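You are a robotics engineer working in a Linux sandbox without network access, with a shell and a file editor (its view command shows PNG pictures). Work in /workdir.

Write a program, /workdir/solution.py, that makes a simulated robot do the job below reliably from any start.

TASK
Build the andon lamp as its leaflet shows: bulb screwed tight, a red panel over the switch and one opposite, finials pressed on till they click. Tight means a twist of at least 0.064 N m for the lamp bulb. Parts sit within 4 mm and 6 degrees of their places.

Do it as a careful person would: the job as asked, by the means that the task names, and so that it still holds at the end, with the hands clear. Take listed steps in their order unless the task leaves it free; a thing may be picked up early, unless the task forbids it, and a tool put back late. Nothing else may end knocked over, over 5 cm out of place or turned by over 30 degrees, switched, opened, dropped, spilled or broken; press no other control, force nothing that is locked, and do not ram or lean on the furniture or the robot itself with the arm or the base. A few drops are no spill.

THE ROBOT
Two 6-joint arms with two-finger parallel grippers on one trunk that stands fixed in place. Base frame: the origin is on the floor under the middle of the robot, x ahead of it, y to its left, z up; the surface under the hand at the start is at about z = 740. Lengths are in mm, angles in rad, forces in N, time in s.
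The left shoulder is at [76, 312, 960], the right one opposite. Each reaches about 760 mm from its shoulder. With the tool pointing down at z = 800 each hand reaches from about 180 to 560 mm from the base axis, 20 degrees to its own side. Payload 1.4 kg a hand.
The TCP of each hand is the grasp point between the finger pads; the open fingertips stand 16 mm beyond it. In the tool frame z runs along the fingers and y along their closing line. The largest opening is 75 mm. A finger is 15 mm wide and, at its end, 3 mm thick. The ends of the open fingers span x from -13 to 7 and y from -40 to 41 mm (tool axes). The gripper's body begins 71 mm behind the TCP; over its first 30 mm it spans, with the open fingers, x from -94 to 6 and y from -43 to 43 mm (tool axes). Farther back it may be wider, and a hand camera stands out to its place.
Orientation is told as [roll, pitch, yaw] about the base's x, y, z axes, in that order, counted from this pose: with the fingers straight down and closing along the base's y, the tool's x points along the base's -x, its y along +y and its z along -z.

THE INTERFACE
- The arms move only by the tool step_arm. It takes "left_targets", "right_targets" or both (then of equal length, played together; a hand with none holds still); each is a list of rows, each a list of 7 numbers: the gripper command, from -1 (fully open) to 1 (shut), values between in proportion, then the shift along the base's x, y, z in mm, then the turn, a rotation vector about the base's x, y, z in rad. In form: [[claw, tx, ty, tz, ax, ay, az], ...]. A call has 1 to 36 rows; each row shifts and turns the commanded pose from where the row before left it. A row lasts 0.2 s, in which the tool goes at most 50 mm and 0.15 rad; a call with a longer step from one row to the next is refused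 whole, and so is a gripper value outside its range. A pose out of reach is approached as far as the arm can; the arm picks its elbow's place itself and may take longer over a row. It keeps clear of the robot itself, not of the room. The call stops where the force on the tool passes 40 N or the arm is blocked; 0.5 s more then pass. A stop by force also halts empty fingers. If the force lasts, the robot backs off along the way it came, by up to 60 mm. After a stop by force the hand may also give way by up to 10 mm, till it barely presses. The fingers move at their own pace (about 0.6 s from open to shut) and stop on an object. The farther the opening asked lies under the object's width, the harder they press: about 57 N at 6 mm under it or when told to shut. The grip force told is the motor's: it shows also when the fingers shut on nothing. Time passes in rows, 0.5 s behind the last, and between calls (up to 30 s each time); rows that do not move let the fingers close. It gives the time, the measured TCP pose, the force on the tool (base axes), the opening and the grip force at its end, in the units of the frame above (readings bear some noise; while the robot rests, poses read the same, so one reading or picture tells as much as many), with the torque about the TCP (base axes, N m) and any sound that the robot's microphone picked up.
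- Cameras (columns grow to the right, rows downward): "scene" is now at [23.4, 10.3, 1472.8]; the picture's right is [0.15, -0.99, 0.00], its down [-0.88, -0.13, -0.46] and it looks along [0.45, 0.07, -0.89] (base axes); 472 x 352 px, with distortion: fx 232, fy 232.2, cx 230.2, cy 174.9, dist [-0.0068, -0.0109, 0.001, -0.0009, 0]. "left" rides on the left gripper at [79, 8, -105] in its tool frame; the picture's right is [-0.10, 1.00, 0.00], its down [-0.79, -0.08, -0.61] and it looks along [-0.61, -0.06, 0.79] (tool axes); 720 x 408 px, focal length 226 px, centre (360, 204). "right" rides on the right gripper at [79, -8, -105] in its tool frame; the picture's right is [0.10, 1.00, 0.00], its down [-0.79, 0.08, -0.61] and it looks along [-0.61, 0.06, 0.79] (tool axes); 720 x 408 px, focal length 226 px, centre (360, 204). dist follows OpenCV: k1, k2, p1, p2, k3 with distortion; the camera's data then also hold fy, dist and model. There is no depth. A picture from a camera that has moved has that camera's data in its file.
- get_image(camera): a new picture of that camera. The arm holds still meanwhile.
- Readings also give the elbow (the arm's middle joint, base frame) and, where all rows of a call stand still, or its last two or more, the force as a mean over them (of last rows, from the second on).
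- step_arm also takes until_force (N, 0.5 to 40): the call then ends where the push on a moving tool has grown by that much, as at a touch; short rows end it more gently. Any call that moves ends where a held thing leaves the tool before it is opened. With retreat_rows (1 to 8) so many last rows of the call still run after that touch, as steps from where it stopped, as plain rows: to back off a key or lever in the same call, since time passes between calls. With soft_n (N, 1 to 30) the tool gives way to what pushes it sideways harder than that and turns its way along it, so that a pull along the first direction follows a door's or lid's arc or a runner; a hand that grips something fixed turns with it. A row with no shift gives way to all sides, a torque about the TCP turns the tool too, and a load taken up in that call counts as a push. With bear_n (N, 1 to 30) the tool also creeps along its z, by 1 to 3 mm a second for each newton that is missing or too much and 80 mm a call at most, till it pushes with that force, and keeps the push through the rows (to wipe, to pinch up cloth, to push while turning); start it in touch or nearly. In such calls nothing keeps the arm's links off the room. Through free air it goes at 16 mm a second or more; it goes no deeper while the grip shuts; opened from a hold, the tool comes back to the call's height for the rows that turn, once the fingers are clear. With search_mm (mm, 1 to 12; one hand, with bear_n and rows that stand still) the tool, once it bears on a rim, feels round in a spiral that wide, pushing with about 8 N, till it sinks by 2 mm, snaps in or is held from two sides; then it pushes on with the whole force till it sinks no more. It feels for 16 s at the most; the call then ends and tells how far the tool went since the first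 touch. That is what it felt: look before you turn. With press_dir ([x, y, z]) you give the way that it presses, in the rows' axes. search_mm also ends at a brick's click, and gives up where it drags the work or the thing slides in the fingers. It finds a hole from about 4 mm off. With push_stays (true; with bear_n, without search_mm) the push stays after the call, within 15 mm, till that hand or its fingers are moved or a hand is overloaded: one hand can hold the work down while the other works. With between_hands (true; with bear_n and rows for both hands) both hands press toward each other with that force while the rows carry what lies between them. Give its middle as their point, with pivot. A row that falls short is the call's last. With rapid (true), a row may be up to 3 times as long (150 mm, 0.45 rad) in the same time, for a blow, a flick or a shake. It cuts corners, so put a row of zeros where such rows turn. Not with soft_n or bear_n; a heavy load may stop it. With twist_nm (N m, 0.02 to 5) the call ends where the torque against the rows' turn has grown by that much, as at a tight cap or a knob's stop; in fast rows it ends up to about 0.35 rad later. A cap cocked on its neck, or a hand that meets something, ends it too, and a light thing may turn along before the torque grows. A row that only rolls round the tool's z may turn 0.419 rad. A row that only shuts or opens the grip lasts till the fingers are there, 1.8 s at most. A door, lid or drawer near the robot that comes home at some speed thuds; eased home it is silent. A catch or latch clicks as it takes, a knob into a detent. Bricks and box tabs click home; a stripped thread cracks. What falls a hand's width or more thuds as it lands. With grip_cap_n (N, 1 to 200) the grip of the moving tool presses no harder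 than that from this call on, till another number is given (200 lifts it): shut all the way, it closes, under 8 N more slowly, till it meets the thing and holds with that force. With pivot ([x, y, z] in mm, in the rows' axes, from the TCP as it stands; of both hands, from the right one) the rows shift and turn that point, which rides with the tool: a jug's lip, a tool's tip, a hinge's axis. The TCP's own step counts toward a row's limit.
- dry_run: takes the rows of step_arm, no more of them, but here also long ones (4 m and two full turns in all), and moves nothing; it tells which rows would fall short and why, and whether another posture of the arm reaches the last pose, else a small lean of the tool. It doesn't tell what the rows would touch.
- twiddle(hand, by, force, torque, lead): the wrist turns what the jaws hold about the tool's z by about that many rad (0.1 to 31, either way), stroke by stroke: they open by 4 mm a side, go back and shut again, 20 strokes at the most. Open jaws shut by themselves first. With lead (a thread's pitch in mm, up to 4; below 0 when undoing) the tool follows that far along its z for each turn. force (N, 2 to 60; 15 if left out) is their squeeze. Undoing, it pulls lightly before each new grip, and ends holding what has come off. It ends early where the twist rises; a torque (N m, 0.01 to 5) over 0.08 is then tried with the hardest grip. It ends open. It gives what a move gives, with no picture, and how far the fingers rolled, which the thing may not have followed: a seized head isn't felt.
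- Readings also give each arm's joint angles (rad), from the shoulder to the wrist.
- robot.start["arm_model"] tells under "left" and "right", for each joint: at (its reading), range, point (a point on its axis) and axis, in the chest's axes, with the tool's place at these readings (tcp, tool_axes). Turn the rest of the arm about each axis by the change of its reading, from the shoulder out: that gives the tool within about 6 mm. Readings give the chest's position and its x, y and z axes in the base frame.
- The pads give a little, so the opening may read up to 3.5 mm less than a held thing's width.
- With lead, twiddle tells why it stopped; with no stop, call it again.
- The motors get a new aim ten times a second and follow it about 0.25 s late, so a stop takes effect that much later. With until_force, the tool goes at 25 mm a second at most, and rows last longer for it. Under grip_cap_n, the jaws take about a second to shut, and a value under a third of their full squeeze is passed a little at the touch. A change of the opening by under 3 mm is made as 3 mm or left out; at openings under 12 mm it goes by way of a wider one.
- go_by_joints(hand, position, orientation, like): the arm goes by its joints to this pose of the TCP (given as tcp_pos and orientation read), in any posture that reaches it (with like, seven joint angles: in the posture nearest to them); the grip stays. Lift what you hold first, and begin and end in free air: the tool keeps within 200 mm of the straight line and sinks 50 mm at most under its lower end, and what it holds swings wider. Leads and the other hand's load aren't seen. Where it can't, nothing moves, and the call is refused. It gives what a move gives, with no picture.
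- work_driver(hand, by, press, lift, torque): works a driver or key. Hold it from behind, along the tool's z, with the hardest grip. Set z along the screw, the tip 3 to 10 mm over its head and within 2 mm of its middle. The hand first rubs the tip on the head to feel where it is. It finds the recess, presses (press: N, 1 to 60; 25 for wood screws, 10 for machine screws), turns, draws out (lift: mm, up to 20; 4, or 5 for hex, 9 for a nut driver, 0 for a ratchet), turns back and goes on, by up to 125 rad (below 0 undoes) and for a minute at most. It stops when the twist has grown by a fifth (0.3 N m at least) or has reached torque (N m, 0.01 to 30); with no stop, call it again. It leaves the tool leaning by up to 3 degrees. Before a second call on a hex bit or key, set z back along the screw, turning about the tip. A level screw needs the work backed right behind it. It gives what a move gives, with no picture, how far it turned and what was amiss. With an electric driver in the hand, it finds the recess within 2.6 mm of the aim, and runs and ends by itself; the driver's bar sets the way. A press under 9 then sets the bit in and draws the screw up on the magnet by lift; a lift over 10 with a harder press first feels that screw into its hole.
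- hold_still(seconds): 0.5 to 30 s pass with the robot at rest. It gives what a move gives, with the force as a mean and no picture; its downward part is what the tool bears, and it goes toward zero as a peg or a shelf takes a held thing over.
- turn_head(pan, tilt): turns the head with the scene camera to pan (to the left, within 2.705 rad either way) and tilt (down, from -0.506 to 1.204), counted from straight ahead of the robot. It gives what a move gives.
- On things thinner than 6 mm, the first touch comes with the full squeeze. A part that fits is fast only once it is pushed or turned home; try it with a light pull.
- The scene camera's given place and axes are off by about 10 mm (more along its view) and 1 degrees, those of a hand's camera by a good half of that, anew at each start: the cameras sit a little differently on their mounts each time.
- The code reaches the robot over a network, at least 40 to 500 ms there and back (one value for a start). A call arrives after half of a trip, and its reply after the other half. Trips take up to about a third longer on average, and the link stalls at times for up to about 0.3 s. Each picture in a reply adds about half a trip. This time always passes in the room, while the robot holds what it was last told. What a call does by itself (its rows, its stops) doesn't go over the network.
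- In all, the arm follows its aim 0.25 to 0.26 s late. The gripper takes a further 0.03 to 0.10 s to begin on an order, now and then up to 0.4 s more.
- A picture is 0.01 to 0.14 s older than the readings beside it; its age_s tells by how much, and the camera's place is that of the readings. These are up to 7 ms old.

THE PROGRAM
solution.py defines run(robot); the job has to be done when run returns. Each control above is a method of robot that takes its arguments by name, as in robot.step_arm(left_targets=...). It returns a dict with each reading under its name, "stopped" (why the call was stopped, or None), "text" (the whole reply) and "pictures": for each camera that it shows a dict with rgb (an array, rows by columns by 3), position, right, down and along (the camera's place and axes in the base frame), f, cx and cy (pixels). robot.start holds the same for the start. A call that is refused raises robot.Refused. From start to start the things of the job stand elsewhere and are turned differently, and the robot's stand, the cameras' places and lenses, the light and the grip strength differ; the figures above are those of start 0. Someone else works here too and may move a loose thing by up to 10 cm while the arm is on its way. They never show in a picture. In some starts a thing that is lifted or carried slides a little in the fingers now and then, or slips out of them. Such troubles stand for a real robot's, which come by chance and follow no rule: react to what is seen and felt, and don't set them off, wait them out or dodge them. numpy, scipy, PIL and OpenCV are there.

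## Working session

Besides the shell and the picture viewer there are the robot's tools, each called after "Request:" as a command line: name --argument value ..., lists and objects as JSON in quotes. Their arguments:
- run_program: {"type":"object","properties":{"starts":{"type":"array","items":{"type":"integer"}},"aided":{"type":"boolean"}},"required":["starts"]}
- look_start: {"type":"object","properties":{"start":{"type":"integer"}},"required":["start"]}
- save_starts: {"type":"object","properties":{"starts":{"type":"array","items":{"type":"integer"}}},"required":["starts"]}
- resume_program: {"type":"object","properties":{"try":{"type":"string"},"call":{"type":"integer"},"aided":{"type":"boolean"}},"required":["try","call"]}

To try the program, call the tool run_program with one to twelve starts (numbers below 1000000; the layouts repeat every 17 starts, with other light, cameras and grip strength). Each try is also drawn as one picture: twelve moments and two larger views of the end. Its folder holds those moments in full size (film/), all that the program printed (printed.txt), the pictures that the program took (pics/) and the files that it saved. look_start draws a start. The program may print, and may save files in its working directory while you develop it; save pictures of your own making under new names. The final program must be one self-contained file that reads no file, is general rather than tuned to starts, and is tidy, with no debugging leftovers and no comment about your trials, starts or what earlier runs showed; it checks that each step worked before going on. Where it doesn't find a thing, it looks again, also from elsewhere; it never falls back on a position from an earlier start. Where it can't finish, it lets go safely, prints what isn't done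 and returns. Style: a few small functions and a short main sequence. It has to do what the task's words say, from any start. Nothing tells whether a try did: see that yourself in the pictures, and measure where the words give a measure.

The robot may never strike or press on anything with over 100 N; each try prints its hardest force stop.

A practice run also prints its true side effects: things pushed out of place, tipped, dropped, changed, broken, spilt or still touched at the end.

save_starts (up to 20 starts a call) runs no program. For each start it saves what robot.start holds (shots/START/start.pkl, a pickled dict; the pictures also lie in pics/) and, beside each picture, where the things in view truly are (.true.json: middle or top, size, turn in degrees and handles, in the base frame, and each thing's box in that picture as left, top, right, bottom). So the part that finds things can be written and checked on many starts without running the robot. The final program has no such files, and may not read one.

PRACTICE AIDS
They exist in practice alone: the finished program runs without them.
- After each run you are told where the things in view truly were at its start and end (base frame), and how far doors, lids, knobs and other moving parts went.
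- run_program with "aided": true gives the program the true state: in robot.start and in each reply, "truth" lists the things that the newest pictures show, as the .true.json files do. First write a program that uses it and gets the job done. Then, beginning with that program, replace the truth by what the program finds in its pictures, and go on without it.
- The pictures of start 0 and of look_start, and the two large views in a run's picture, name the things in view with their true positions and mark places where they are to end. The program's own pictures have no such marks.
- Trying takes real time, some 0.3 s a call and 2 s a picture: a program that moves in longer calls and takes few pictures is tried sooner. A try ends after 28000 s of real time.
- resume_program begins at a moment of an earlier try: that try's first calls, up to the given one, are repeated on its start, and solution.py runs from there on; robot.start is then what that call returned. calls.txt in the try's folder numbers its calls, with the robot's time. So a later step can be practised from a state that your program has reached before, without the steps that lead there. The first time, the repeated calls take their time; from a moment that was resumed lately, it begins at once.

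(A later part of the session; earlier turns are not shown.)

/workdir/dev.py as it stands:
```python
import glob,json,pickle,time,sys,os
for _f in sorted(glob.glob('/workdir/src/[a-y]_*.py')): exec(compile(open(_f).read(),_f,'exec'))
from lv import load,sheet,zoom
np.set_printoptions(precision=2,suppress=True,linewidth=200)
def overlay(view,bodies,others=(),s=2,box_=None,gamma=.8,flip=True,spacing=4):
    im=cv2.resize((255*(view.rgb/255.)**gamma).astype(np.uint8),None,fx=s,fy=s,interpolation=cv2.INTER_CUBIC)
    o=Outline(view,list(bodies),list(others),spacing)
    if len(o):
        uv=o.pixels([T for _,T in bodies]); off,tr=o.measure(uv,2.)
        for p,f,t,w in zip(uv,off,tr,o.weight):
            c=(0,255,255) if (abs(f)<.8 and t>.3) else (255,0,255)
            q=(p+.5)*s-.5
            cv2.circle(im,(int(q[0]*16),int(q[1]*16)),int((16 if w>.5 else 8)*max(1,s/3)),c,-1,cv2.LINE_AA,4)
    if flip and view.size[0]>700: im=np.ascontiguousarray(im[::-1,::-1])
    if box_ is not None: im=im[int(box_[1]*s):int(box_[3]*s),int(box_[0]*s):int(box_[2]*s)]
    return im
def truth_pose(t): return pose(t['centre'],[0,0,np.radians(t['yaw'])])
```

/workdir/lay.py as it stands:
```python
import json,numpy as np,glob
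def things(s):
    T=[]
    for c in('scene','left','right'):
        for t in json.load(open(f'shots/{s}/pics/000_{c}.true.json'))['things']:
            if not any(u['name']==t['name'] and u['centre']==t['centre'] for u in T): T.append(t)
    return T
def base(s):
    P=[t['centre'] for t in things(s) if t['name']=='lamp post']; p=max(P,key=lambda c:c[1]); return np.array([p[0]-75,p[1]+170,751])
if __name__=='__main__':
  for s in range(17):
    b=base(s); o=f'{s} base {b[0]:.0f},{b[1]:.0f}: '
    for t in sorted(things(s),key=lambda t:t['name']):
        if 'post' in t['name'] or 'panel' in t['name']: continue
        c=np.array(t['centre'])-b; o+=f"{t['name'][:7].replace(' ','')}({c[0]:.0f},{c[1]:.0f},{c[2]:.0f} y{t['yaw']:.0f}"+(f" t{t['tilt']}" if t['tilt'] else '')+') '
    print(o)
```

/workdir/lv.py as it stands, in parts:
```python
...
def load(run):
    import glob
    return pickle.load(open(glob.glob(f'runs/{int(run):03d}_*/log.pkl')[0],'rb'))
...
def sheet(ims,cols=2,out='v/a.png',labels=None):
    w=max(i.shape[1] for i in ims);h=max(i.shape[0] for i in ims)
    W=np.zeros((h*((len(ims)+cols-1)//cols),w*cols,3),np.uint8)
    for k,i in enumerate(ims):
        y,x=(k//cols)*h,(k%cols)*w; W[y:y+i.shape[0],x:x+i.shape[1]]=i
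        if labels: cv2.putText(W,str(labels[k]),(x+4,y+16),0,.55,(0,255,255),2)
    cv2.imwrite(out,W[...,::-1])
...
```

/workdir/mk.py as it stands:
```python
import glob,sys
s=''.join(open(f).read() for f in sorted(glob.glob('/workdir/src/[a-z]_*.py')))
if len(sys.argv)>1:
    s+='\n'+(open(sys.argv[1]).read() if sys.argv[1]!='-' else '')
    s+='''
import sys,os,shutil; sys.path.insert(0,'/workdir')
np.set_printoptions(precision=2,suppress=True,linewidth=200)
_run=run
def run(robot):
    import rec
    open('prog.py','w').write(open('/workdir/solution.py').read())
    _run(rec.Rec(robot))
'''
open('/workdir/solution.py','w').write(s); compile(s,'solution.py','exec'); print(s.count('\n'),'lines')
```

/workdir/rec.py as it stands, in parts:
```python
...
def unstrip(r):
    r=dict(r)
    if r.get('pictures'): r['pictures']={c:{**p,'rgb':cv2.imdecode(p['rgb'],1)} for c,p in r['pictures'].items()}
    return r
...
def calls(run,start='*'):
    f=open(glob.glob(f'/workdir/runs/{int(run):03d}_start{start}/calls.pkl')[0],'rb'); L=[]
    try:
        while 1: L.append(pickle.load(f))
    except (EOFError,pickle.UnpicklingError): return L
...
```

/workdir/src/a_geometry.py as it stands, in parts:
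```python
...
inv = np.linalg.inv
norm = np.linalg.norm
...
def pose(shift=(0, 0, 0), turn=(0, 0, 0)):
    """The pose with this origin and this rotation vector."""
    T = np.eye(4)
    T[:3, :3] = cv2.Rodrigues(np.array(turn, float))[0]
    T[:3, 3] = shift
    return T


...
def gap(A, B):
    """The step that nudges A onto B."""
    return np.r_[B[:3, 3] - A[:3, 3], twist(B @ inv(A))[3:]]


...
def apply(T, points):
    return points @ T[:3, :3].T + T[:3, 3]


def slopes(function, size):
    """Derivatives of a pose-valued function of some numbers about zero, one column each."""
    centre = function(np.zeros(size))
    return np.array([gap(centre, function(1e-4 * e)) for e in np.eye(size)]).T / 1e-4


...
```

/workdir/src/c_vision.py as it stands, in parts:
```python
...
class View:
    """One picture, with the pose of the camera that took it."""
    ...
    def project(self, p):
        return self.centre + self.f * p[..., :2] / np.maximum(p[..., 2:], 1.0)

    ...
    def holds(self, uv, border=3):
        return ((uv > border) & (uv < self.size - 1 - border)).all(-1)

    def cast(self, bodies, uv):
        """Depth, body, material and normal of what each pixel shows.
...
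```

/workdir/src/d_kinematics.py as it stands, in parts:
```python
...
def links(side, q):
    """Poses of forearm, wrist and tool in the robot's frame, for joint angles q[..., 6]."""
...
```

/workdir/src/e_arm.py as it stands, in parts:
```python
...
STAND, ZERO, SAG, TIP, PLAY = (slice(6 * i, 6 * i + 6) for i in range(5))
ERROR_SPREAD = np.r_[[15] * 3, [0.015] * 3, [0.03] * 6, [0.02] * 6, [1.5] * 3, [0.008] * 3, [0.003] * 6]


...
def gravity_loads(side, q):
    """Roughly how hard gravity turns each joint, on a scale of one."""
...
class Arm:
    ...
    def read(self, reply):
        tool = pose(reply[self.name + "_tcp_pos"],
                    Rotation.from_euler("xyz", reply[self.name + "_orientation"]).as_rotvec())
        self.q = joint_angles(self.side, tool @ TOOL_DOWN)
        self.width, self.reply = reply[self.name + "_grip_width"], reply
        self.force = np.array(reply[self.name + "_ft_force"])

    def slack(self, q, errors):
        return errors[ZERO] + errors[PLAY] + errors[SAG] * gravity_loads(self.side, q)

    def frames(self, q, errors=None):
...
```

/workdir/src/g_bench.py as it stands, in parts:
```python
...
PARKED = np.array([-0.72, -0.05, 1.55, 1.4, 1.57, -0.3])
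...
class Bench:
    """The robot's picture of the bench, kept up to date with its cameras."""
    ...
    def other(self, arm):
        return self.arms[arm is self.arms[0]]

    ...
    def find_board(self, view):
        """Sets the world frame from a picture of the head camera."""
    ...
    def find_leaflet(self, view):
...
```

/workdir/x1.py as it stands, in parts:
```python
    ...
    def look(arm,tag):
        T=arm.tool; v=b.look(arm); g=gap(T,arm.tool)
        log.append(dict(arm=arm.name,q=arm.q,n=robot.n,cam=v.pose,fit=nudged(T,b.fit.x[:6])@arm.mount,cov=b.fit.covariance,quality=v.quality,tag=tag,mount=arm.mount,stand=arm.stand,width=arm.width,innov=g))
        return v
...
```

```bash
cd /workdir; ls -la --time-style=full-iso runs/*start14 runs/*start2 | cut -c24-
```

```text
t    4096 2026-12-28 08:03:53.732107784 +0000 .
t    4096 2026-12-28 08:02:00.308112878 +0000 ..
t 9247309 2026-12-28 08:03:47.552887623 +0000 calls.pkl
t     708 1970-01-01 00:00:00.000000000 +0000 calls.txt
t    4096 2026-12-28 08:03:53.720107785 +0000 film
t 1672577 1970-01-01 00:00:00.000000000 +0000 film.png
t   13355 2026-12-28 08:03:47.557972230 +0000 log.pkl
t    4096 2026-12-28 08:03:43.811461050 +0000 pics
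t      70 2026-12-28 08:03:47.557972230 +0000 printed.txt
t   47177 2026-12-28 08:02:01.157838766 +0000 prog.py
t   47177 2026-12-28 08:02:00.315680578 +0000 solution.py



t    4096 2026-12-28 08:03:47.244108076 +0000 .
t    4096 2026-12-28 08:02:00.308112878 +0000 ..
t 9607599 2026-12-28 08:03:40.809507733 +0000 calls.pkl
t     687 1970-01-01 00:00:00.000000000 +0000 calls.txt
t    4096 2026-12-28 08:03:47.228108076 +0000 film
t 1699154 1970-01-01 00:00:00.000000000 +0000 film.png
t   13355 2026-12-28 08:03:40.814294019 +0000 log.pkl
t    4096 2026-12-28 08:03:37.016185101 +0000 pics
t      70 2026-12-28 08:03:40.814294019 +0000 printed.txt
t   47177 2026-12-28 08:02:01.010184391 +0000 prog.py
t   47177 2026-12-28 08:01:59.867651195 +0000 solution.py
```

```bash
cd /workdir
cat > t9.py <<'E'
from dev import *
import rec
for d in sorted(glob.glob('runs/00[7-9]_*')):
    L=pickle.load(open(d+'/log.pkl','rb'))['log']; print(d)
    for l in L: print(l['arm'][0],l['tag'],l['q'],'inn',l['innov'][:3].round(1),(l['innov'][3:]*1e3).round(),'sd',np.sqrt(np.diag(l['cov']))[:3].round(1))
C=rec.calls(7,14); L=pickle.load(open('runs/007_start14/log.pkl','rb'))['log']
sheet([cv2.resize(rec.unstrip(C[l['n']][2])['pictures'][l['arm']]['rgb'][::-1,::-1],None,fx=.65,fy=.65,interpolation=cv2.INTER_AREA) for l in L[:3]+L[7:10]+L[3:6]],3)
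E
python t9.py
```

```text
runs/007_start14
r survey [ 0.05  0.1   1.92  1.08  1.45 -0.28] inn [-8.4 -1.1  1.2] [-41.   3.  11.] sd [0.6 0.3 0.5]
r survey [-0.34  0.38  1.93  1.27  1.41 -0.48] inn [ 3.1  2.8 -0.9] [ 5. -2.  8.] sd [0.5 0.5 1.3]
r survey [ 0.52  0.53  1.25  1.42  1.45 -1.69] inn [ 2.7  2.  -4.7] [-3. 13. -5.] sd [0.4 0.4 0.4]
r near [ 0.86  0.42  1.78  0.66  1.62 -1.77] inn [-0.7  0.8 -0.3] [-1. -0.  4.] sd [0.3 0.2 0.3]
r near [0.92 0.86 1.08 1.06 2.26 1.06] inn [-0.6  1.6 -0.2] [ 4. -2.  2.] sd [0.2 0.1 0.2]
r near [0.32 0.32 1.65 0.9  2.15 1.68] inn [ 0.3 -1.1  0.5] [ 1. -3. -2.] sd [0.3 0.2 0.3]
r near [ 0.12  0.    2.3   0.75  1.53 -1.14] inn [-1.3  0.3  0.3] [-3.  2.  3.] sd [0.2 0.2 0.3]
l survey [0.4  0.42 1.26 1.39 1.56 0.96] inn [-13.3  -3.6   4.3] [ -59.  -53. -135.] sd [0.5 0.4 0.3]
l survey [0.36 0.65 1.26 1.4  1.79 0.35] inn [-5.3  1.6 -1.6] [-16.  14.   7.] sd [0.4 0.3 0.2]
l survey [0.73 0.3  1.88 1.27 1.79 0.61] inn [ 2.6 -6.8 -2.4] [-3.  5.  6.] sd [0.3 0.5 0.4]
l near [0.51 0.79 1.09 1.12 1.55 1.12] inn [-1.9  3.1 -4.1] [ 6.  7. -9.] sd [0.2 0.2 0.2]
l near [ 0.71  0.66  1.48  0.76  1.38 -1.11] inn [ 2.3 -2.5  1.3] [-4. -9. -2.] sd [0.1 0.1 0.2]
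l near [0.04 0.51 1.49 1.34 1.42 1.71] inn [-3.7 -2.5  1.5] [-11.   2.   1.] sd [0.8 0.6 0.4]
l near [ 0.06  0.21  2.23  0.9   1.52 -1.73] inn [-0.1  1.1  0.3] [ 3. -5.  2.] sd [0.4 0.5 0.3]
runs/007_start2
r survey [0.06 0.72 1.35 1.42 1.23 0.31] inn [  2.3 -12.4   0.8] [ 10. -12. -38.] sd [0.5 0.3 0.3]
r survey [1.   0.68 1.17 1.43 1.64 0.69] inn [-2.   1.3 -3.4] [-12.   7.  -2.] sd [0.3 0.4 0.7]
r survey [0.43 0.54 1.08 1.32 1.58 0.32] inn [-1.8  2.1  0.2] [-0.  5.  5.] sd [0.5 0.3 0.3]
r near [ 0.74  0.62  1.44  0.74  1.45 -1.74] inn [ 1.8 -2.   0.1] [ 7.  9. -0.] sd [0.3 0.3 0.3]
r near [ 0.53  0.85  1.12  0.78  0.97 -0.89] inn [-0.5  1.  -0.3] [-0.  2.  1.] sd [0.2 0.2 0.2]
r near [0.25 0.67 1.04 1.1  1.82 0.83] inn [0.  2.4 0.1] [ 6. -1.  3.] sd [0.3 0.2 0.3]
r near [0.2  0.65 1.45 1.19 1.7  0.01] inn [0.5 0.1 0.1] [-1. -2. -0.] sd [0.3 0.2 0.2]
l survey [-0.14  0.35  1.61  1.06  1.56 -1.01] inn [  7.1 -11.6  -0.8] [-36.  20. -37.] sd [1.2 0.6 0.6]
l survey [-0.66 -0.03  2.07  0.58  1.37 -1.5 ] inn [ 1.  -7.7 -4.7] [-5. -1. -1.] sd [0.9 0.6 1.5]
l survey [-0.04  0.7   1.14  1.21  1.24 -0.54] inn [ 0.8  3.7 -3.5] [ 9.  8. -2.] sd [0.6 0.4 0.5]
l near [ 0.68  0.5   1.55  0.72  1.59 -1.14] inn [ 1.8 -5.2 -0.2] [ 5. -0. -3.] sd [0.2 0.2 0.2]
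l near [ 0.45  0.28  1.82  0.58  1.28 -1.4 ] inn [1.1 0.6 0.5] [-0. -2.  1.] sd [0.3 0.2 0.3]
l near [-0.19  0.44  1.63  1.01  1.22  1.22] inn [ 2.6 -0.6  1. ] [-8.  3. -3.] sd [0.7 0.6 0.3]
l near [-0.1   0.18  2.12  0.78  1.54 -1.54] inn [-0.5  0.9  0.2] [1. 0. 3.] sd [0.4 0.6 0.4]
```

View /workdir/v/a.png

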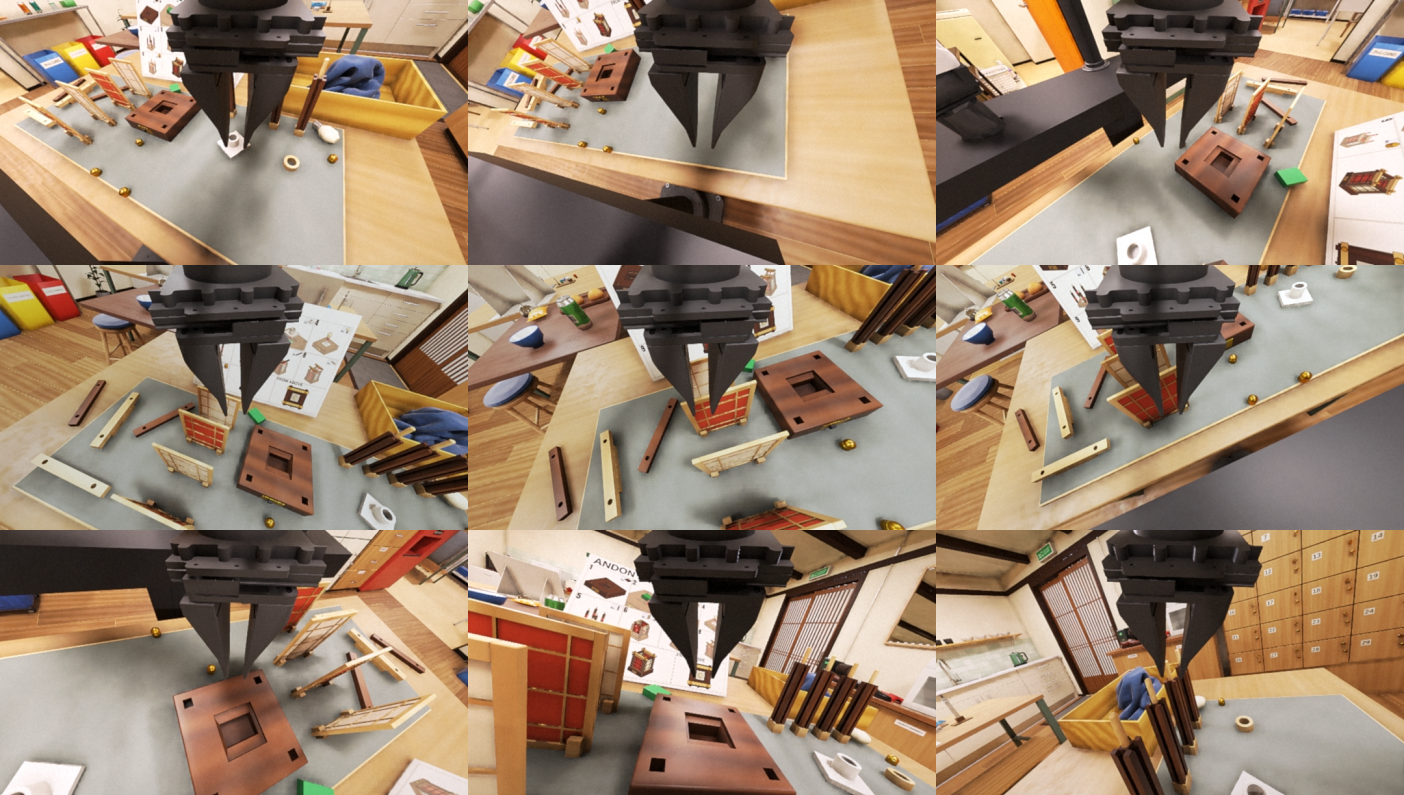

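Request:
run_program --starts '[1,4,5,6,9,12,13,16]' --aided true

```text
start 1: the program ran to its end; ended at 91 s after 35 calls; force stops 0; side effects: none; picture: runs/008_start1/film.png
truly, at the start (base frame, mm): battery pack middle [628.0, 41.0, 755.0], turned 91.0 degrees; bulb holder middle [306.0, -199.0, 766.0], turned -123.0 degrees; lamp post middle [565.0, -170.0, 839.0], turned -90.0 degrees; red lamp panel middle [333.0, 170.0, 813.0], turned -90.0 degrees; plain rail middle [389.0, 271.0, 756.0], turned -12.0 degrees; lamp post middle [565.0, -230.0, 839.0], turned -90.0 degrees; cream lamp panel middle [403.0, 170.0, 813.0], turned -90.0 degrees; plain rail middle [359.0, 419.0, 756.0], turned 172.0 degrees; lamp post middle [565.0, -290.0, 839.0], turned -90.0 degrees; red lamp panel middle [473.0, 170.0, 813.0], turned -90.0 degrees; lipped rail middle [563.0, 358.0, 762.0], turned -75.0 degrees; lamp post middle [565.0, -350.0, 839.0], turned -90.0 degrees; cream lamp panel middle [543.0, 170.0, 813.0], turned -90.0 degrees; lipped rail middle [427.0, 502.0, 751.0], turned -21.0 degrees; lamp bulb middle [326.0, -284.0, 767.0], turned 55.0 degrees; brass finial middle [448.0, 146.0, 760.0], turned 93.0 degrees
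truly, at the end (base frame, mm): battery pack middle [628.0, 41.0, 755.0], turned 91.0 degrees; bulb holder middle [306.0, -199.0, 766.0], turned -123.0 degrees; lamp post middle [565.0, -170.0, 839.0], turned -90.0 degrees; red lamp panel middle [333.0, 170.0, 813.0], turned -90.0 degrees; plain rail middle [389.0, 271.0, 756.0], turned -12.0 degrees; lamp post middle [565.0, -230.0, 839.0], turned -90.0 degrees; cream lamp panel middle [403.0, 170.0, 813.0], turned -90.0 degrees; plain rail middle [359.0, 419.0, 756.0], turned 172.0 degrees; lamp post middle [565.0, -290.0, 839.0], turned -90.0 degrees; red lamp panel middle [473.0, 170.0, 813.0], turned -90.0 degrees; lipped rail middle [563.0, 358.0, 762.0], turned -75.0 degrees; lamp post middle [565.0, -350.0, 839.0], turned -90.0 degrees; cream lamp panel middle [543.0, 170.0, 813.0], turned -90.0 degrees; lipped rail middle [427.0, 502.0, 751.0], turned -21.0 degrees; lamp bulb middle [326.0, -284.0, 767.0], turned 55.0 degrees; brass finial middle [555.0, -260.0, 760.0], turned 177.0 degrees
0.70 0.70 0.64 0.55 0.70 0.68 0.65 0.56 0.74 0.62 0.60 0.68 0.46 0.47

start 4: the program ran to its end; ended at 105 s after 37 calls; force stops 0; side effects: none; picture: runs/008_start4/film.png
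truly, at the start (base frame, mm): battery pack middle [310.0, 202.0, 759.0], turned -76.0 degrees; bulb holder middle [264.0, 124.0, 766.0], turned -44.0 degrees; lamp post middle [515.0, -20.0, 839.0], turned -90.0 degrees; red lamp panel middle [283.0, 320.0, 813.0], turned -90.0 degrees; plain rail middle [257.0, 499.0, 756.0], turned 81.0 degrees; lamp post middle [515.0, -80.0, 839.0], turned -90.0 degrees; cream lamp panel middle [353.0, 320.0, 813.0], turned -90.0 degrees; plain rail middle [390.0, 470.0, 756.0], turned 0.0 degrees; lamp post middle [515.0, -140.0, 839.0], turned -90.0 degrees; red lamp panel middle [423.0, 320.0, 813.0], turned -90.0 degrees; lipped rail middle [390.0, 515.0, 762.0], turned 0.0 degrees; lamp post middle [515.0, -200.0, 839.0], turned -90.0 degrees; cream lamp panel middle [493.0, 320.0, 813.0], turned -90.0 degrees; lipped rail middle [422.0, 626.0, 749.0], turned 17.0 degrees; lamp bulb middle [276.0, -138.0, 767.0], turned -79.0 degrees; brass finial middle [565.0, -54.0, 760.0], turned -29.0 degrees
truly, at the end (base frame, mm): battery pack middle [310.0, 202.0, 759.0], turned -76.0 degrees; bulb holder middle [264.0, 124.0, 766.0], turned -44.0 degrees; lamp post middle [515.0, -20.0, 839.0], turned -90.0 degrees; red lamp panel middle [283.0, 320.0, 813.0], turned -90.0 degrees; plain rail middle [257.0, 499.0, 756.0], turned 81.0 degrees; lamp post middle [515.0, -80.0, 839.0], turned -90.0 degrees; cream lamp panel middle [353.0, 320.0, 813.0], turned -90.0 degrees; plain rail middle [390.0, 470.0, 756.0], turned 0.0 degrees; lamp post middle [515.0, -140.0, 839.0], turned -90.0 degrees; red lamp panel middle [423.0, 320.0, 813.0], turned -90.0 degrees; lipped rail middle [390.0, 515.0, 762.0], turned 0.0 degrees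; lamp post middle [515.0, -200.0, 839.0], turned -88.0 degrees; cream lamp panel middle [493.0, 320.0, 813.0], turned -90.0 degrees; lipped rail middle [422.0, 626.0, 749.0], turned 17.0 degrees; lamp bulb middle [279.0, -140.0, 767.0], turned -41.0 degrees; brass finial middle [565.0, -54.0, 760.0], turned -29.0 degrees
0.68 0.66 0.68 0.62 0.60 0.57 0.68 0.60 0.65 0.80 0.73 0.61 0.55 0.59

start 5: the program ran to its end; ended at 105 s after 36 calls; force stops 0; side effects: none; picture: runs/008_start5/film.png
truly, at the start (base frame, mm): battery pack middle [317.0, -303.0, 759.0], turned -76.0 degrees; bulb holder middle [226.0, -164.0, 765.0], turned 127.0 degrees; lamp post middle [515.0, -220.0, 839.0], turned -90.0 degrees; red lamp panel middle [283.0, 120.0, 813.0], turned -90.0 degrees; plain rail middle [390.0, 225.0, 756.0], turned 0.0 degrees; lamp post middle [515.0, -280.0, 839.0], turned -90.0 degrees; cream lamp panel middle [353.0, 120.0, 813.0], turned -90.0 degrees; plain rail middle [449.0, 479.0, 745.0], turned -147.0 degrees; lamp post middle [515.0, -340.0, 839.0], turned -90.0 degrees; red lamp panel middle [423.0, 120.0, 813.0], turned -90.0 degrees; lipped rail middle [352.0, 323.0, 762.0], turned 67.0 degrees; lamp post middle [515.0, -400.0, 839.0], turned -90.0 degrees; cream lamp panel middle [493.0, 120.0, 813.0], turned -90.0 degrees; lipped rail middle [521.0, 296.0, 762.0], turned -69.0 degrees; lamp bulb middle [554.0, -369.0, 767.0], turned -60.0 degrees; brass finial middle [218.0, -61.0, 748.0], turned -128.0 degrees
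truly, at the end (base frame, mm): battery pack middle [317.0, -303.0, 759.0], turned -76.0 degrees; bulb holder middle [226.0, -164.0, 765.0], turned 127.0 degrees; lamp post middle [515.0, -220.0, 839.0], turned -90.0 degrees; red lamp panel middle [283.0, 120.0, 813.0], turned -90.0 degrees; plain rail middle [390.0, 225.0, 756.0], turned 0.0 degrees; lamp post middle [515.0, -280.0, 839.0], turned -90.0 degrees; cream lamp panel middle [353.0, 120.0, 813.0], turned -90.0 degrees; plain rail middle [449.0, 479.0, 745.0], turned -147.0 degrees; lamp post middle [515.0, -340.0, 839.0], turned -90.0 degrees; red lamp panel middle [423.0, 120.0, 813.0], turned -90.0 degrees; lipped rail middle [352.0, 323.0, 762.0], turned 67.0 degrees; lamp post middle [515.0, -400.0, 839.0], turned -90.0 degrees; cream lamp panel middle [493.0, 120.0, 813.0], turned -90.0 degrees; lipped rail middle [521.0, 296.0, 762.0], turned -69.0 degrees; lamp bulb middle [554.0, -369.0, 767.0], turned -60.0 degrees; brass finial middle [218.0, -61.0, 748.0], turned -128.0 degrees
0.57 0.61 0.58 0.66 0.66 0.61 0.66 0.45 0.37 0.57 0.66 0.69 0.58 0.51

start 6: the program ran to its end; ended at 103 s after 35 calls; force stops 0; side effects: none; picture: runs/008_start6/film.png
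truly, at the start (base frame, mm): battery pack middle [242.0, -128.0, 759.0], turned 178.0 degrees; bulb holder middle [379.0, -188.0, 766.0], turned -59.0 degrees; lamp post middle [515.0, -120.0, 839.0], turned -90.0 degrees; red lamp panel middle [283.0, 220.0, 813.0], turned -90.0 degrees; plain rail middle [390.0, 325.0, 756.0], turned 0.0 degrees; lamp post middle [515.0, -180.0, 839.0], turned -90.0 degrees; cream lamp panel middle [353.0, 220.0, 813.0], turned -90.0 degrees; plain rail middle [351.0, 372.0, 756.0], turned 179.0 degrees; lamp post middle [515.0, -240.0, 839.0], turned -90.0 degrees; red lamp panel middle [423.0, 220.0, 813.0], turned -90.0 degrees; lipped rail middle [499.0, 469.0, 762.0], turned 40.0 degrees; lamp post middle [515.0, -300.0, 839.0], turned -90.0 degrees; cream lamp panel middle [493.0, 220.0, 813.0], turned -90.0 degrees; lipped rail middle [332.0, 528.0, 749.0], turned -179.0 degrees; lamp bulb middle [455.0, -323.0, 767.0], turned -14.0 degrees; brass finial middle [582.0, -16.0, 748.0], turned -71.0 degrees
truly, at the end (base frame, mm): battery pack middle [242.0, -128.0, 759.0], turned 178.0 degrees; bulb holder middle [379.0, -188.0, 766.0], turned -59.0 degrees; lamp post middle [515.0, -120.0, 839.0], turned -90.0 degrees; red lamp panel middle [283.0, 220.0, 813.0], turned -90.0 degrees; plain rail middle [390.0, 325.0, 756.0], turned 0.0 degrees; lamp post middle [515.0, -180.0, 839.0], turned -90.0 degrees; cream lamp panel middle [353.0, 220.0, 813.0], turned -90.0 degrees; plain rail middle [351.0, 372.0, 756.0], turned 179.0 degrees; lamp post middle [515.0, -240.0, 839.0], turned -90.0 degrees; red lamp panel middle [423.0, 220.0, 813.0], turned -90.0 degrees; lipped rail middle [499.0, 469.0, 762.0], turned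 40.0 degrees; lamp post middle [515.0, -300.0, 839.0], turned -90.0 degrees; cream lamp panel middle [493.0, 220.0, 813.0], turned -90.0 degrees; lipped rail middle [332.0, 528.0, 749.0], turned -179.0 degrees; lamp bulb middle [455.0, -323.0, 767.0], turned -14.0 degrees; brass finial middle [582.0, -16.0, 748.0], turned -71.0 degrees
0.73 0.62 0.65 0.61 0.54 0.71 0.56 0.37 0.53 0.44 0.49 0.61 0.51 0.25

start 9: the program ran to its end; ended at 86 s after 35 calls; force stops 0; side effects: none; picture: runs/008_start9/film.png
truly, at the start (base frame, mm): battery pack middle [313.0, -56.0, 759.0], turned -167.0 degrees; bulb holder middle [391.0, -170.0, 766.0], turned -21.0 degrees; lamp post middle [565.0, -70.0, 839.0], turned -90.0 degrees; red lamp panel middle [333.0, 270.0, 813.0], turned -90.0 degrees; plain rail middle [440.0, 375.0, 756.0], turned 0.0 degrees; lamp post middle [565.0, -130.0, 839.0], turned -90.0 degrees; cream lamp panel middle [403.0, 270.0, 813.0], turned -90.0 degrees; plain rail middle [455.0, 620.0, 749.0], turned 152.0 degrees; lamp post middle [565.0, -190.0, 839.0], turned -90.0 degrees; red lamp panel middle [473.0, 270.0, 813.0], turned -90.0 degrees; lipped rail middle [440.0, 465.0, 762.0], turned 0.0 degrees; lamp post middle [565.0, -250.0, 839.0], turned -90.0 degrees; cream lamp panel middle [543.0, 270.0, 813.0], turned -90.0 degrees; lipped rail middle [440.0, 510.0, 762.0], turned 0.0 degrees; lamp bulb middle [484.0, -283.0, 767.0], turned 14.0 degrees; brass finial middle [428.0, -107.0, 760.0], turned -7.0 degrees
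truly, at the end (base frame, mm): battery pack middle [313.0, -56.0, 759.0], turned -167.0 degrees; bulb holder middle [391.0, -170.0, 766.0], turned -21.0 degrees; lamp post middle [565.0, -70.0, 839.0], turned -90.0 degrees; red lamp panel middle [333.0, 270.0, 813.0], turned -90.0 degrees; plain rail middle [440.0, 375.0, 756.0], turned 0.0 degrees; lamp post middle [565.0, -130.0, 839.0], turned -90.0 degrees; cream lamp panel middle [403.0, 270.0, 813.0], turned -90.0 degrees; plain rail middle [455.0, 620.0, 749.0], turned 152.0 degrees; lamp post middle [565.0, -190.0, 839.0], turned -90.0 degrees; red lamp panel middle [473.0, 270.0, 813.0], turned -90.0 degrees; lipped rail middle [440.0, 465.0, 762.0], turned 0.0 degrees; lamp post middle [565.0, -250.0, 839.0], turned -90.0 degrees; cream lamp panel middle [543.0, 270.0, 813.0], turned -90.0 degrees; lipped rail middle [440.0, 510.0, 762.0], turned 0.0 degrees; lamp bulb middle [484.0, -283.0, 767.0], turned 14.0 degrees; brass finial middle [586.0, 67.0, 760.0], turned -53.0 degrees
0.70 0.63 0.67 0.69 0.69 0.68 0.66 0.64 0.53 0.64 0.65 0.67 0.50 0.37

start 12: the program ran to its end; ended at 93 s after 36 calls; force stops 0; side effects: none; picture: runs/008_start12/film.png
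truly, at the start (base frame, mm): battery pack middle [322.0, -86.0, 759.0], turned 9.0 degrees; bulb holder middle [291.0, -261.0, 766.0], turned 99.0 degrees; lamp post middle [565.0, -170.0, 839.0], turned -90.0 degrees; red lamp panel middle [333.0, 170.0, 813.0], turned -90.0 degrees; plain rail middle [440.0, 275.0, 756.0], turned 0.0 degrees; lamp post middle [565.0, -230.0, 839.0], turned -90.0 degrees; cream lamp panel middle [403.0, 170.0, 813.0], turned -90.0 degrees; plain rail middle [381.0, 322.0, 756.0], turned 5.0 degrees; lamp post middle [565.0, -290.0, 839.0], turned -90.0 degrees; red lamp panel middle [473.0, 170.0, 813.0], turned -90.0 degrees; lipped rail middle [344.0, 392.0, 762.0], turned -177.0 degrees; lamp post middle [565.0, -350.0, 839.0], turned -90.0 degrees; cream lamp panel middle [543.0, 170.0, 813.0], turned -90.0 degrees; lipped rail middle [369.0, 488.0, 754.0], turned 30.0 degrees; lamp bulb middle [423.0, -408.0, 767.0], turned -18.0 degrees; brass finial middle [362.0, 77.0, 760.0], turned 95.0 degrees
truly, at the end (base frame, mm): battery pack middle [322.0, -86.0, 759.0], turned 9.0 degrees; bulb holder middle [291.0, -261.0, 766.0], turned 99.0 degrees; lamp post middle [565.0, -170.0, 839.0], turned -90.0 degrees; red lamp panel middle [333.0, 170.0, 813.0], turned -90.0 degrees; plain rail middle [440.0, 275.0, 756.0], turned 0.0 degrees; lamp post middle [565.0, -230.0, 839.0], turned -90.0 degrees; cream lamp panel middle [403.0, 170.0, 813.0], turned -90.0 degrees; plain rail middle [381.0, 322.0, 756.0], turned 5.0 degrees; lamp post middle [565.0, -290.0, 839.0], turned -90.0 degrees; red lamp panel middle [473.0, 170.0, 813.0], turned -90.0 degrees; lipped rail middle [344.0, 392.0, 762.0], turned -177.0 degrees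; lamp post middle [565.0, -350.0, 839.0], turned -90.0 degrees; cream lamp panel middle [543.0, 170.0, 813.0], turned -90.0 degrees; lipped rail middle [369.0, 488.0, 754.0], turned 30.0 degrees; lamp bulb middle [423.0, -408.0, 767.0], turned -18.0 degrees; brass finial middle [362.0, 77.0, 760.0], turned 95.0 degrees
0.54 0.47 0.50 0.59 0.63 0.42 0.53 0.53 0.46 0.51 0.51 0.51 0.58 0.34

start 13: the program ran to its end; ended at 111 s after 36 calls; force stops 0; side effects: none; picture: runs/008_start13/film.png
truly, at the start (base frame, mm): battery pack middle [270.0, -195.0, 759.0], turned 171.0 degrees; bulb holder middle [448.0, -220.0, 766.0], turned 100.0 degrees; lamp post middle [515.0, -120.0, 839.0], turned -90.0 degrees; red lamp panel middle [283.0, 220.0, 813.0], turned -90.0 degrees; plain rail middle [390.0, 325.0, 756.0], turned 0.0 degrees; lamp post middle [515.0, -180.0, 839.0], turned -90.0 degrees; cream lamp panel middle [353.0, 220.0, 813.0], turned -90.0 degrees; plain rail middle [316.0, 401.0, 756.0], turned -177.0 degrees; lamp post middle [515.0, -240.0, 839.0], turned -90.0 degrees; red lamp panel middle [423.0, 220.0, 813.0], turned -90.0 degrees; lipped rail middle [383.0, 533.0, 751.0], turned 31.0 degrees; lamp post middle [515.0, -300.0, 839.0], turned -90.0 degrees; cream lamp panel middle [493.0, 220.0, 813.0], turned -90.0 degrees; lipped rail middle [390.0, 460.0, 762.0], turned 0.0 degrees; lamp bulb middle [562.0, -239.0, 767.0], turned 86.0 degrees; brass finial middle [551.0, -138.0, 760.0], turned -135.0 degrees
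truly, at the end (base frame, mm): battery pack middle [270.0, -195.0, 759.0], turned 171.0 degrees; bulb holder middle [448.0, -220.0, 766.0], turned 100.0 degrees; lamp post middle [515.0, -120.0, 839.0], turned -90.0 degrees; red lamp panel middle [283.0, 220.0, 813.0], turned -90.0 degrees; plain rail middle [390.0, 325.0, 756.0], turned 0.0 degrees; lamp post middle [515.0, -180.0, 839.0], turned -90.0 degrees; cream lamp panel middle [353.0, 220.0, 813.0], turned -90.0 degrees; plain rail middle [316.0, 401.0, 756.0], turned -177.0 degrees; lamp post middle [515.0, -240.0, 839.0], turned -90.0 degrees; red lamp panel middle [423.0, 220.0, 813.0], turned -90.0 degrees; lipped rail middle [383.0, 533.0, 751.0], turned 31.0 degrees; lamp post middle [515.0, -300.0, 839.0], turned -90.0 degrees; cream lamp panel middle [493.0, 220.0, 813.0], turned -90.0 degrees; lipped rail middle [390.0, 460.0, 762.0], turned 0.0 degrees; lamp bulb middle [562.0, -239.0, 767.0], turned 86.0 degrees; brass finial middle [551.0, -138.0, 760.0], turned -135.0 degrees
0.54 0.59 0.53 0.56 0.62 0.60 0.64 0.64 0.47 0.49 0.56 0.67 0.57 0.39

start 16: the program ran to its end; ended at 102 s after 36 calls; force stops 0; side effects: none; picture: runs/008_start16/film.png
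truly, at the start (base frame, mm): battery pack middle [429.0, -64.0, 759.0], turned -109.0 degrees; bulb holder middle [296.0, 20.0, 766.0], turned 50.0 degrees; lamp post middle [565.0, -20.0, 839.0], turned -90.0 degrees; red lamp panel middle [333.0, 320.0, 813.0], turned -90.0 degrees; plain rail middle [440.0, 425.0, 756.0], turned 0.0 degrees; lamp post middle [565.0, -80.0, 839.0], turned -90.0 degrees; cream lamp panel middle [403.0, 320.0, 813.0], turned -90.0 degrees; plain rail middle [440.0, 470.0, 756.0], turned 0.0 degrees; lamp post middle [565.0, -140.0, 839.0], turned -90.0 degrees; red lamp panel middle [473.0, 320.0, 813.0], turned -90.0 degrees; lipped rail middle [503.0, 560.0, 762.0], turned -53.0 degrees; lamp post middle [565.0, -200.0, 839.0], turned -90.0 degrees; cream lamp panel middle [543.0, 320.0, 813.0], turned -90.0 degrees; lipped rail middle [404.0, 650.0, 751.0], turned 180.0 degrees; lamp bulb middle [320.0, -185.0, 767.0], turned 175.0 degrees; brass finial middle [642.0, 12.0, 749.0], turned 15.0 degrees
truly, at the end (base frame, mm): battery pack middle [429.0, -64.0, 759.0], turned -109.0 degrees; bulb holder middle [296.0, 20.0, 766.0], turned 50.0 degrees; lamp post middle [565.0, -20.0, 839.0], turned -90.0 degrees; red lamp panel middle [333.0, 320.0, 813.0], turned -90.0 degrees; plain rail middle [440.0, 425.0, 756.0], turned 0.0 degrees; lamp post middle [565.0, -80.0, 839.0], turned -90.0 degrees; cream lamp panel middle [403.0, 320.0, 813.0], turned -90.0 degrees; plain rail middle [440.0, 470.0, 756.0], turned 0.0 degrees; lamp post middle [565.0, -140.0, 839.0], turned -90.0 degrees; red lamp panel middle [473.0, 320.0, 813.0], turned -90.0 degrees; lipped rail middle [503.0, 560.0, 762.0], turned -53.0 degrees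; lamp post middle [565.0, -200.0, 839.0], turned -90.0 degrees; cream lamp panel middle [543.0, 320.0, 813.0], turned -90.0 degrees; lipped rail middle [404.0, 650.0, 751.0], turned 180.0 degrees; lamp bulb middle [320.0, -185.0, 767.0], turned 175.0 degrees; brass finial middle [642.0, 12.0, 749.0], turned 15.0 degrees
0.55 0.44 0.64 0.61 0.64 0.56 0.39 0.51 0.60 0.39 0.54 0.60 0.50 0.34
```

```bash
cd /workdir; for d in runs/008*; do echo $d $(stat -c %y $d/prog.py | cut -c12-19) $(stat -c %y $d/log.pkl | cut -c12-19); done
```

```text
runs/008_start1 08:04:39 08:06:25
runs/008_start12 08:04:39 08:06:28
runs/008_start13 08:04:39 08:06:43
runs/008_start16 08:05:05 08:07:00
runs/008_start4 08:05:04 08:07:16
runs/008_start5 08:04:39 08:06:33
runs/008_start6 08:05:03 08:06:58
runs/008_start9 08:05:07 08:06:46
```

```bash
cd /workdir && cat > t10.py <<'E'
from dev import *
import lay,rec,types
from scipy.optimize import minimize,least_squares
D=[]
for d in sorted(glob.glob('runs/00[7-8]_*')):
    s=int(d.split('start')[1]); LL=pickle.load(open(d+'/log.pkl','rb'))['log']
    for h,side in(('left',1),('right',-1)):
        L=[l for l in LL if l['arm']==h]; O=pose(-lay.base(s))
        Q=np.array([l['q'] for l in L]); T=[l['fit']@inv(l['mount']) for l in L]
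        def pred(q,e): return pose(e[:3],e[3:6])@O@links(side,q+e[6:12])[2]@pose(e[12:15],e[15:18])
        sg=np.r_[[3]*3,[.003]*3,[.05]*6,[2]*3,[.01]*3]
        r=least_squares(lambda y:np.r_[np.concatenate([gap(pred(q,y*sg),t)/[1,1,1,.004,.004,.004] for q,t in zip(Q,T)]),y],np.zeros(18)); e0=r.x*sg
        H=np.array([slopes(lambda x:pred(q,e0+x),18) for q in Q]); y=np.concatenate([gap(pred(q,e0),t)+h_@e0 for q,t,h_ in zip(Q,T,H)])
        J=H[:,:,6:12]; G=gravity_loads(side,Q)
        F={}; n=len(Q)
        A=lambda M:M.reshape(6*n,-1)
        F['standT']=A(H[:,:,:3]); F['standR']=A(H[:,:,3:6])*1e-3; F['tipT']=A(H[:,:,12:15]); F['tipR']=A(H[:,:,15:])*1e-3
        for j in range(6): F[f'zero{j}']=A(J[:,:,j:j+1])*1e-3
        for j in range(1,6): F[f'sag{j}']=A(J[:,:,j:j+1]*G[:,None,j:j+1])*1e-3
        for nm,js in(('a',[0,1,2]),('b',[3,4,5])):
            F['gain'+nm]=A(J[:,:,js]*(Q-Q.mean(0))[:,None,js])*1e-3
            F['sin'+nm]=np.c_[A(J[:,:,js]*np.sin(Q)[:,None,js]),A(J[:,:,js]*np.cos(Q)[:,None,js])]*1e-3
            F['sign'+nm]=A(J[:,:,js]*np.tanh(G*8)[:,None,js])*1e-3
        for j in range(6): F[f'play{j}']=block_diag(*J[:,:,j:j+1])*1e-3
        Ln=[]
        for q in Q:
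            fo,wr,to=links(side,q); Ln.append(np.r_[np.c_[fo[:3,:3],wr[:3,:3]],np.zeros((3,6))])
        F['len']=A(np.array(Ln))
        R=block_diag(*[l['cov'][:6,:6] for l in L]); F['R']=np.linalg.cholesky(R)
        D.append((y,{k:f@f.T for k,f in F.items()},F,e0,s,h))
keys=list(D[0][1])
def nll(lg):
    t=0;g=np.zeros(len(keys)); w=np.exp(2*lg)
    for y,K,*_ in D:
        S=sum(a*K[k] for a,k in zip(w,keys)); Si=inv(S); a=Si@y; t+=.5*y@a+.5*np.linalg.slogdet(S)[1]
        M=Si-np.outer(a,a); g+=w*[(M*K[k]).sum() for k in keys]
    return t,g
r=minimize(nll,np.ones(len(keys)),jac=True,method='L-BFGS-B',bounds=[(-4,6)]*len(keys)); print(r.fun,' '.join('%s=%.2f'%(k,v) for k,v in zip(keys,np.exp(r.x))))
w=np.exp(2*r.x); E=[]
for y,K,F,e0,s,h in D:
    a=inv(sum(a*K[k] for a,k in zip(w,keys)))@y; E.append(np.concatenate([wk*F[k].T@a for wk,k in zip(w,keys) if k[:3] in('zer','sag','tip','sig')]))
    print(s,h[0],E[-1].round(0).astype(int))
print(np.mean(E,0).round(1)); print(np.std(E,0).round(1))
E
python t10.py
```

```text
-1670.7360763986933 standT=7.78 standR=9.00 tipT=0.43 tipR=2.62 zero0=4.81 zero1=3.39 zero2=0.02 zero3=45.02 zero4=31.99 zero5=45.57 sag1=8.31 sag2=5.45 sag3=11.24 sag4=0.02 sag5=0.49 gaina=0.02 sina=1.96 signa=0.02 gainb=0.70 sinb=0.02 signb=2.79 play0=2.46 play1=0.87 play2=0.70 play3=0.90 play4=1.52 play5=1.35 len=0.64 R=0.65
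14 l [   0    0    0   -1   -2    0   -3    1    0  -63  -74 -138    6    2   14    0    0    0    0    0    0    2   -1]
14 r [ 1  0  0  2 -1  0  3 -1  0 10 36 -9  8  5 13  0  0  0  0  0  1  2 -2]
2 l [  0   0   0  -2   2   0  -4  -2   0  42 -38 -34   7   4   7   0   0   0   0   0   1   2   4]
2 r [  0   0   0   1  -2   0  -2   1   0  -6 -21  12   6   0   5   0   0   0   0   0   4   3   3]
1 l [ 0  0  0 -6  3  0  2 -4  0 22 22 40  4  4  8  0  0  0  0  0  0  3 -1]
1 r [  0   0   0   2  -1   0  -3   0   0  95 -19  -7  12  -2  12   0   0   0   0   0   0   2   0]
12 l [  0   0   0  -5   2   0   0   2   0  44  19 -16   9   3  13   0   0   0   0   0   2   2   1]
12 r [  0   0  -1  -2   2   0  -2  -2   0  45 -21  22   9  -1   7   0   0   0   0   0   5   2   0]
13 l [  0   0   0  -7   1   0   2  -1   0  -3  35 -73  14   9  12   0   0   0   0   0  -1   4   1]
13 r [ 0  0  0  2  2  0 -1  1  0 12  5 -6  3  2 17  0  0  0  0  0 -1  1 -1]
16 l [ 0  0  0 -2  3  0  0  2  0 46  8 42  9  1 -1  0  0  0  0  0  4  5  2]
16 r [ 0 -1  0  2  2  1  1  0  0 -6 12 18  5  2  9  0  0  0  0  0  2  3  1]
4 l [  0   0  -1  -2   0   0   4   1   0   3  37 -30   8   0  -1   0   0   0   0   0   3   3   1]
4 r [ 0  0 -1  4  3  1 -1  0  0 61 17 17  4  3 13  0  0  0  0  0  1  2  1]
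5 l [  0   0   0  -1  -1  -1  -4   0   0 -10 -50  54  10   1   8   0   0   0   0   0   1   3   1]
5 r [  0   0   0   3   0   0   1   1   0  34  28 -18   8   8  11   0   0   0   0   0   1   0   3]
6 l [ 1  0  0 -1  2  0  2  0  0 36 36 58  2  6  1  0  0  0  0  0  1  3 -1]
6 r [  0   0   0   2   0   0  -5   0   0  51 -46 -23   6   2   8   0   0   0   0   0   2   3   2]
9 l [  0   0   0  -2  -1   0   1   3   0 -94  -6  24   5  -7   7   0   0   0   0   0   3   5   1]
9 r [  0   0   0   2   0   0  -1   1   0  30  15 -45   7   4   8   0   0   0   0   0   2   3  -1]
[ 0.2  0.  -0.3 -0.5  0.8 -0.  -0.5  0.2  0.  17.6 -0.3 -5.7  7.1  2.3  8.5  0.   0.   0.   0.   0.   1.6  2.5  0.7]
[ 0.3  0.2  0.2  2.9  1.7  0.4  2.4  1.5  0.  41.3 32.  45.1  2.9  3.3  4.6  0.   0.   0.   0.   0.   1.6  1.   1.5]
```

```bash
cd /workdir && python - <<'E'
s=open('src/e_arm.py').read()
s=s.replace('''ERROR_SPREAD = np.r_[[15] * 3, [0.015] * 3, [0.03] * 6, [0.02] * 6, [1.5] * 3, [0.008] * 3, [0.003] * 6]
''','''ERROR_SPREAD = np.r_[15, 15, 10, np.array([10, 10, 12, 5, 4, 3, 50, 45, 50, 1, 4, 4, 7, 4, 1]) / 1000,
                     0.6, 0.6, 0.6, np.array([3, 3, 3, 2.6, 1.1, 1, 1.5, 2, 1.6]) / 1000]
USUAL_SAG, BACKLASH = np.array([[0, 8, 4, 10, 0, 0], [0, 0, 0, 1.8, 2.6, 0.8]]) / 1000
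''')
s=s.replace('''        return errors[ZERO] + errors[PLAY] + errors[SAG] * gravity_loads(self.side, q)
''','''        load = gravity_loads(self.side, q)
        return errors[ZERO] + errors[PLAY] + (USUAL_SAG + errors[SAG]) * load + BACKLASH * np.tanh(8 * load)
''')
open('src/e_arm.py','w').write(s)
E
cat > dat.py <<'E'
from dev import *
import rec,lay,types
NAMES={'battery pack':'battery','bulb holder':'holder','lamp bulb':'bulb','brass finial':'finial','plain rail':'plain rail','lipped rail':'lipped rail','lamp post':'post','red lamp panel':'red panel','cream lamp panel':'cream panel'}
RUNS={int(d.split('start')[1]):int(d[5:8]) for d in glob.glob('runs/00[7-8]_*')}
def bench(s):
    """replays the survey data of a start: bench, head view, hand views, truth (world)"""
    C=rec.calls(RUNS[s],s); L=pickle.load(open(glob.glob(f'runs/{RUNS[s]:03d}_start{s}/log.pkl')[0],'rb'))
    b=Bench(types.SimpleNamespace(start=rec.unstrip(C[0][2]))); V=[]; truth=[]
    hv=View(rec.unstrip([c for c in C if c[1].get('camera')=='scene'][-1][2])['pictures']['scene']); b.find_board(hv); b.find_leaflet(hv); hv.others=[]; hv.tag='head'
    for l in L['log']:
        a=b.arms[l['arm']=='right']; a.mount=l['mount']; a.q=l['q']; a.width=l['width']; b.other(a).q=PARKED
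        v=View(rec.unstrip(C[l['n']][2])['pictures'][a.name]); T=a.tool; b.look(a,view=v); v.innov=gap(T,a.tool); v.tag=l['tag']; v.arm=a.name; V.append(v)
    for c in C:
        for t in c[2].get('truth') or []:
            p=np.array(t['centre'])-lay.base(s); k=NAMES.get(t['name'],t['name'])
            if not any(u[0]==k and norm(u[1]-p)<8 for u in truth): truth.append((k,p,t['yaw'],t['tilt']))
    return b,hv,V,truth
def get(s):
    return bench(s)
if __name__=='__main__':
    ims={'bulb':[],'finial':[]}; I=[]
    for s in RUNS:
        b,hv,V,truth=bench(s); I+=[v.innov for v in V if v.tag=='near']
        print(s,[(t[1].tolist(),t[3]) for t in truth if t[0]=='finial'],set(t[0] for t in truth)-set(NAMES.values()))
        for v in V:
            for k,p,yaw,tilt in truth:
                c=apply(inv(v.pose),p); uv=v.project(c)
                if k in ims and c[2]>20 and v.holds(uv,25) and v.cast(v.others,uv[None])[1][0]<0:
                    r=(48 if k=='bulb' else 20)*v.f/c[2]; M=np.array([[-r/110,0,uv[0]+r],[0,-r/110,uv[1]+r]])
                    ims[k].append((c[2],cv2.warpAffine(v.rgb,M,(220,220),flags=cv2.INTER_CUBIC|cv2.WARP_INVERSE_MAP)))
    print(np.std(I,0)*[1,1,1,1e3,1e3,1e3])
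    sheet([i for k in ims for _,i in sorted(ims[k],key=lambda a:a[0])[:(6 if k=='bulb' else 12)]],6)
E
python dat.py
```

```text
16 [([152.0, -138.0, -2.0], 0), ([-175.0, -250.0, 9.0], 0)] set()
6 [([142.0, -66.0, -3.0], 104)] set()
13 [([111.0, -188.0, 9.0], 0), ([-95.0, -270.0, 9.0], 0)] set()
14 [([-201.0, 20.0, 9.0], 0), ([23.0, -424.0, 9.0], 0), ([-204.0, -77.0, 9.0], 0)] set()
5 [([-222.0, -11.0, -3.0], 90)] set()
1 [([-42.0, 146.0, 9.0], 0), ([65.0, -260.0, 9.0], 0)] set()
2 [([30.0, -136.0, 9.0], 0), ([-163.0, -87.0, 9.0], 0), ([-205.0, 48.0, 9.0], 0)] set()
12 [([-128.0, 77.0, 9.0], 0), ([139.0, 27.0, -2.0], 0)] set()
4 [([125.0, -204.0, 9.0], 0), ([-12.0, -156.0, 9.0], 0), ([125.0, -57.0, 9.0], 0), ([28.0, -442.0, 9.0], 0)] set()
9 [([-62.0, -207.0, 9.0], 0), ([96.0, -33.0, 9.0], 0)] set()
[0.95 1.01 0.6  2.64 2.38 2.34]
```

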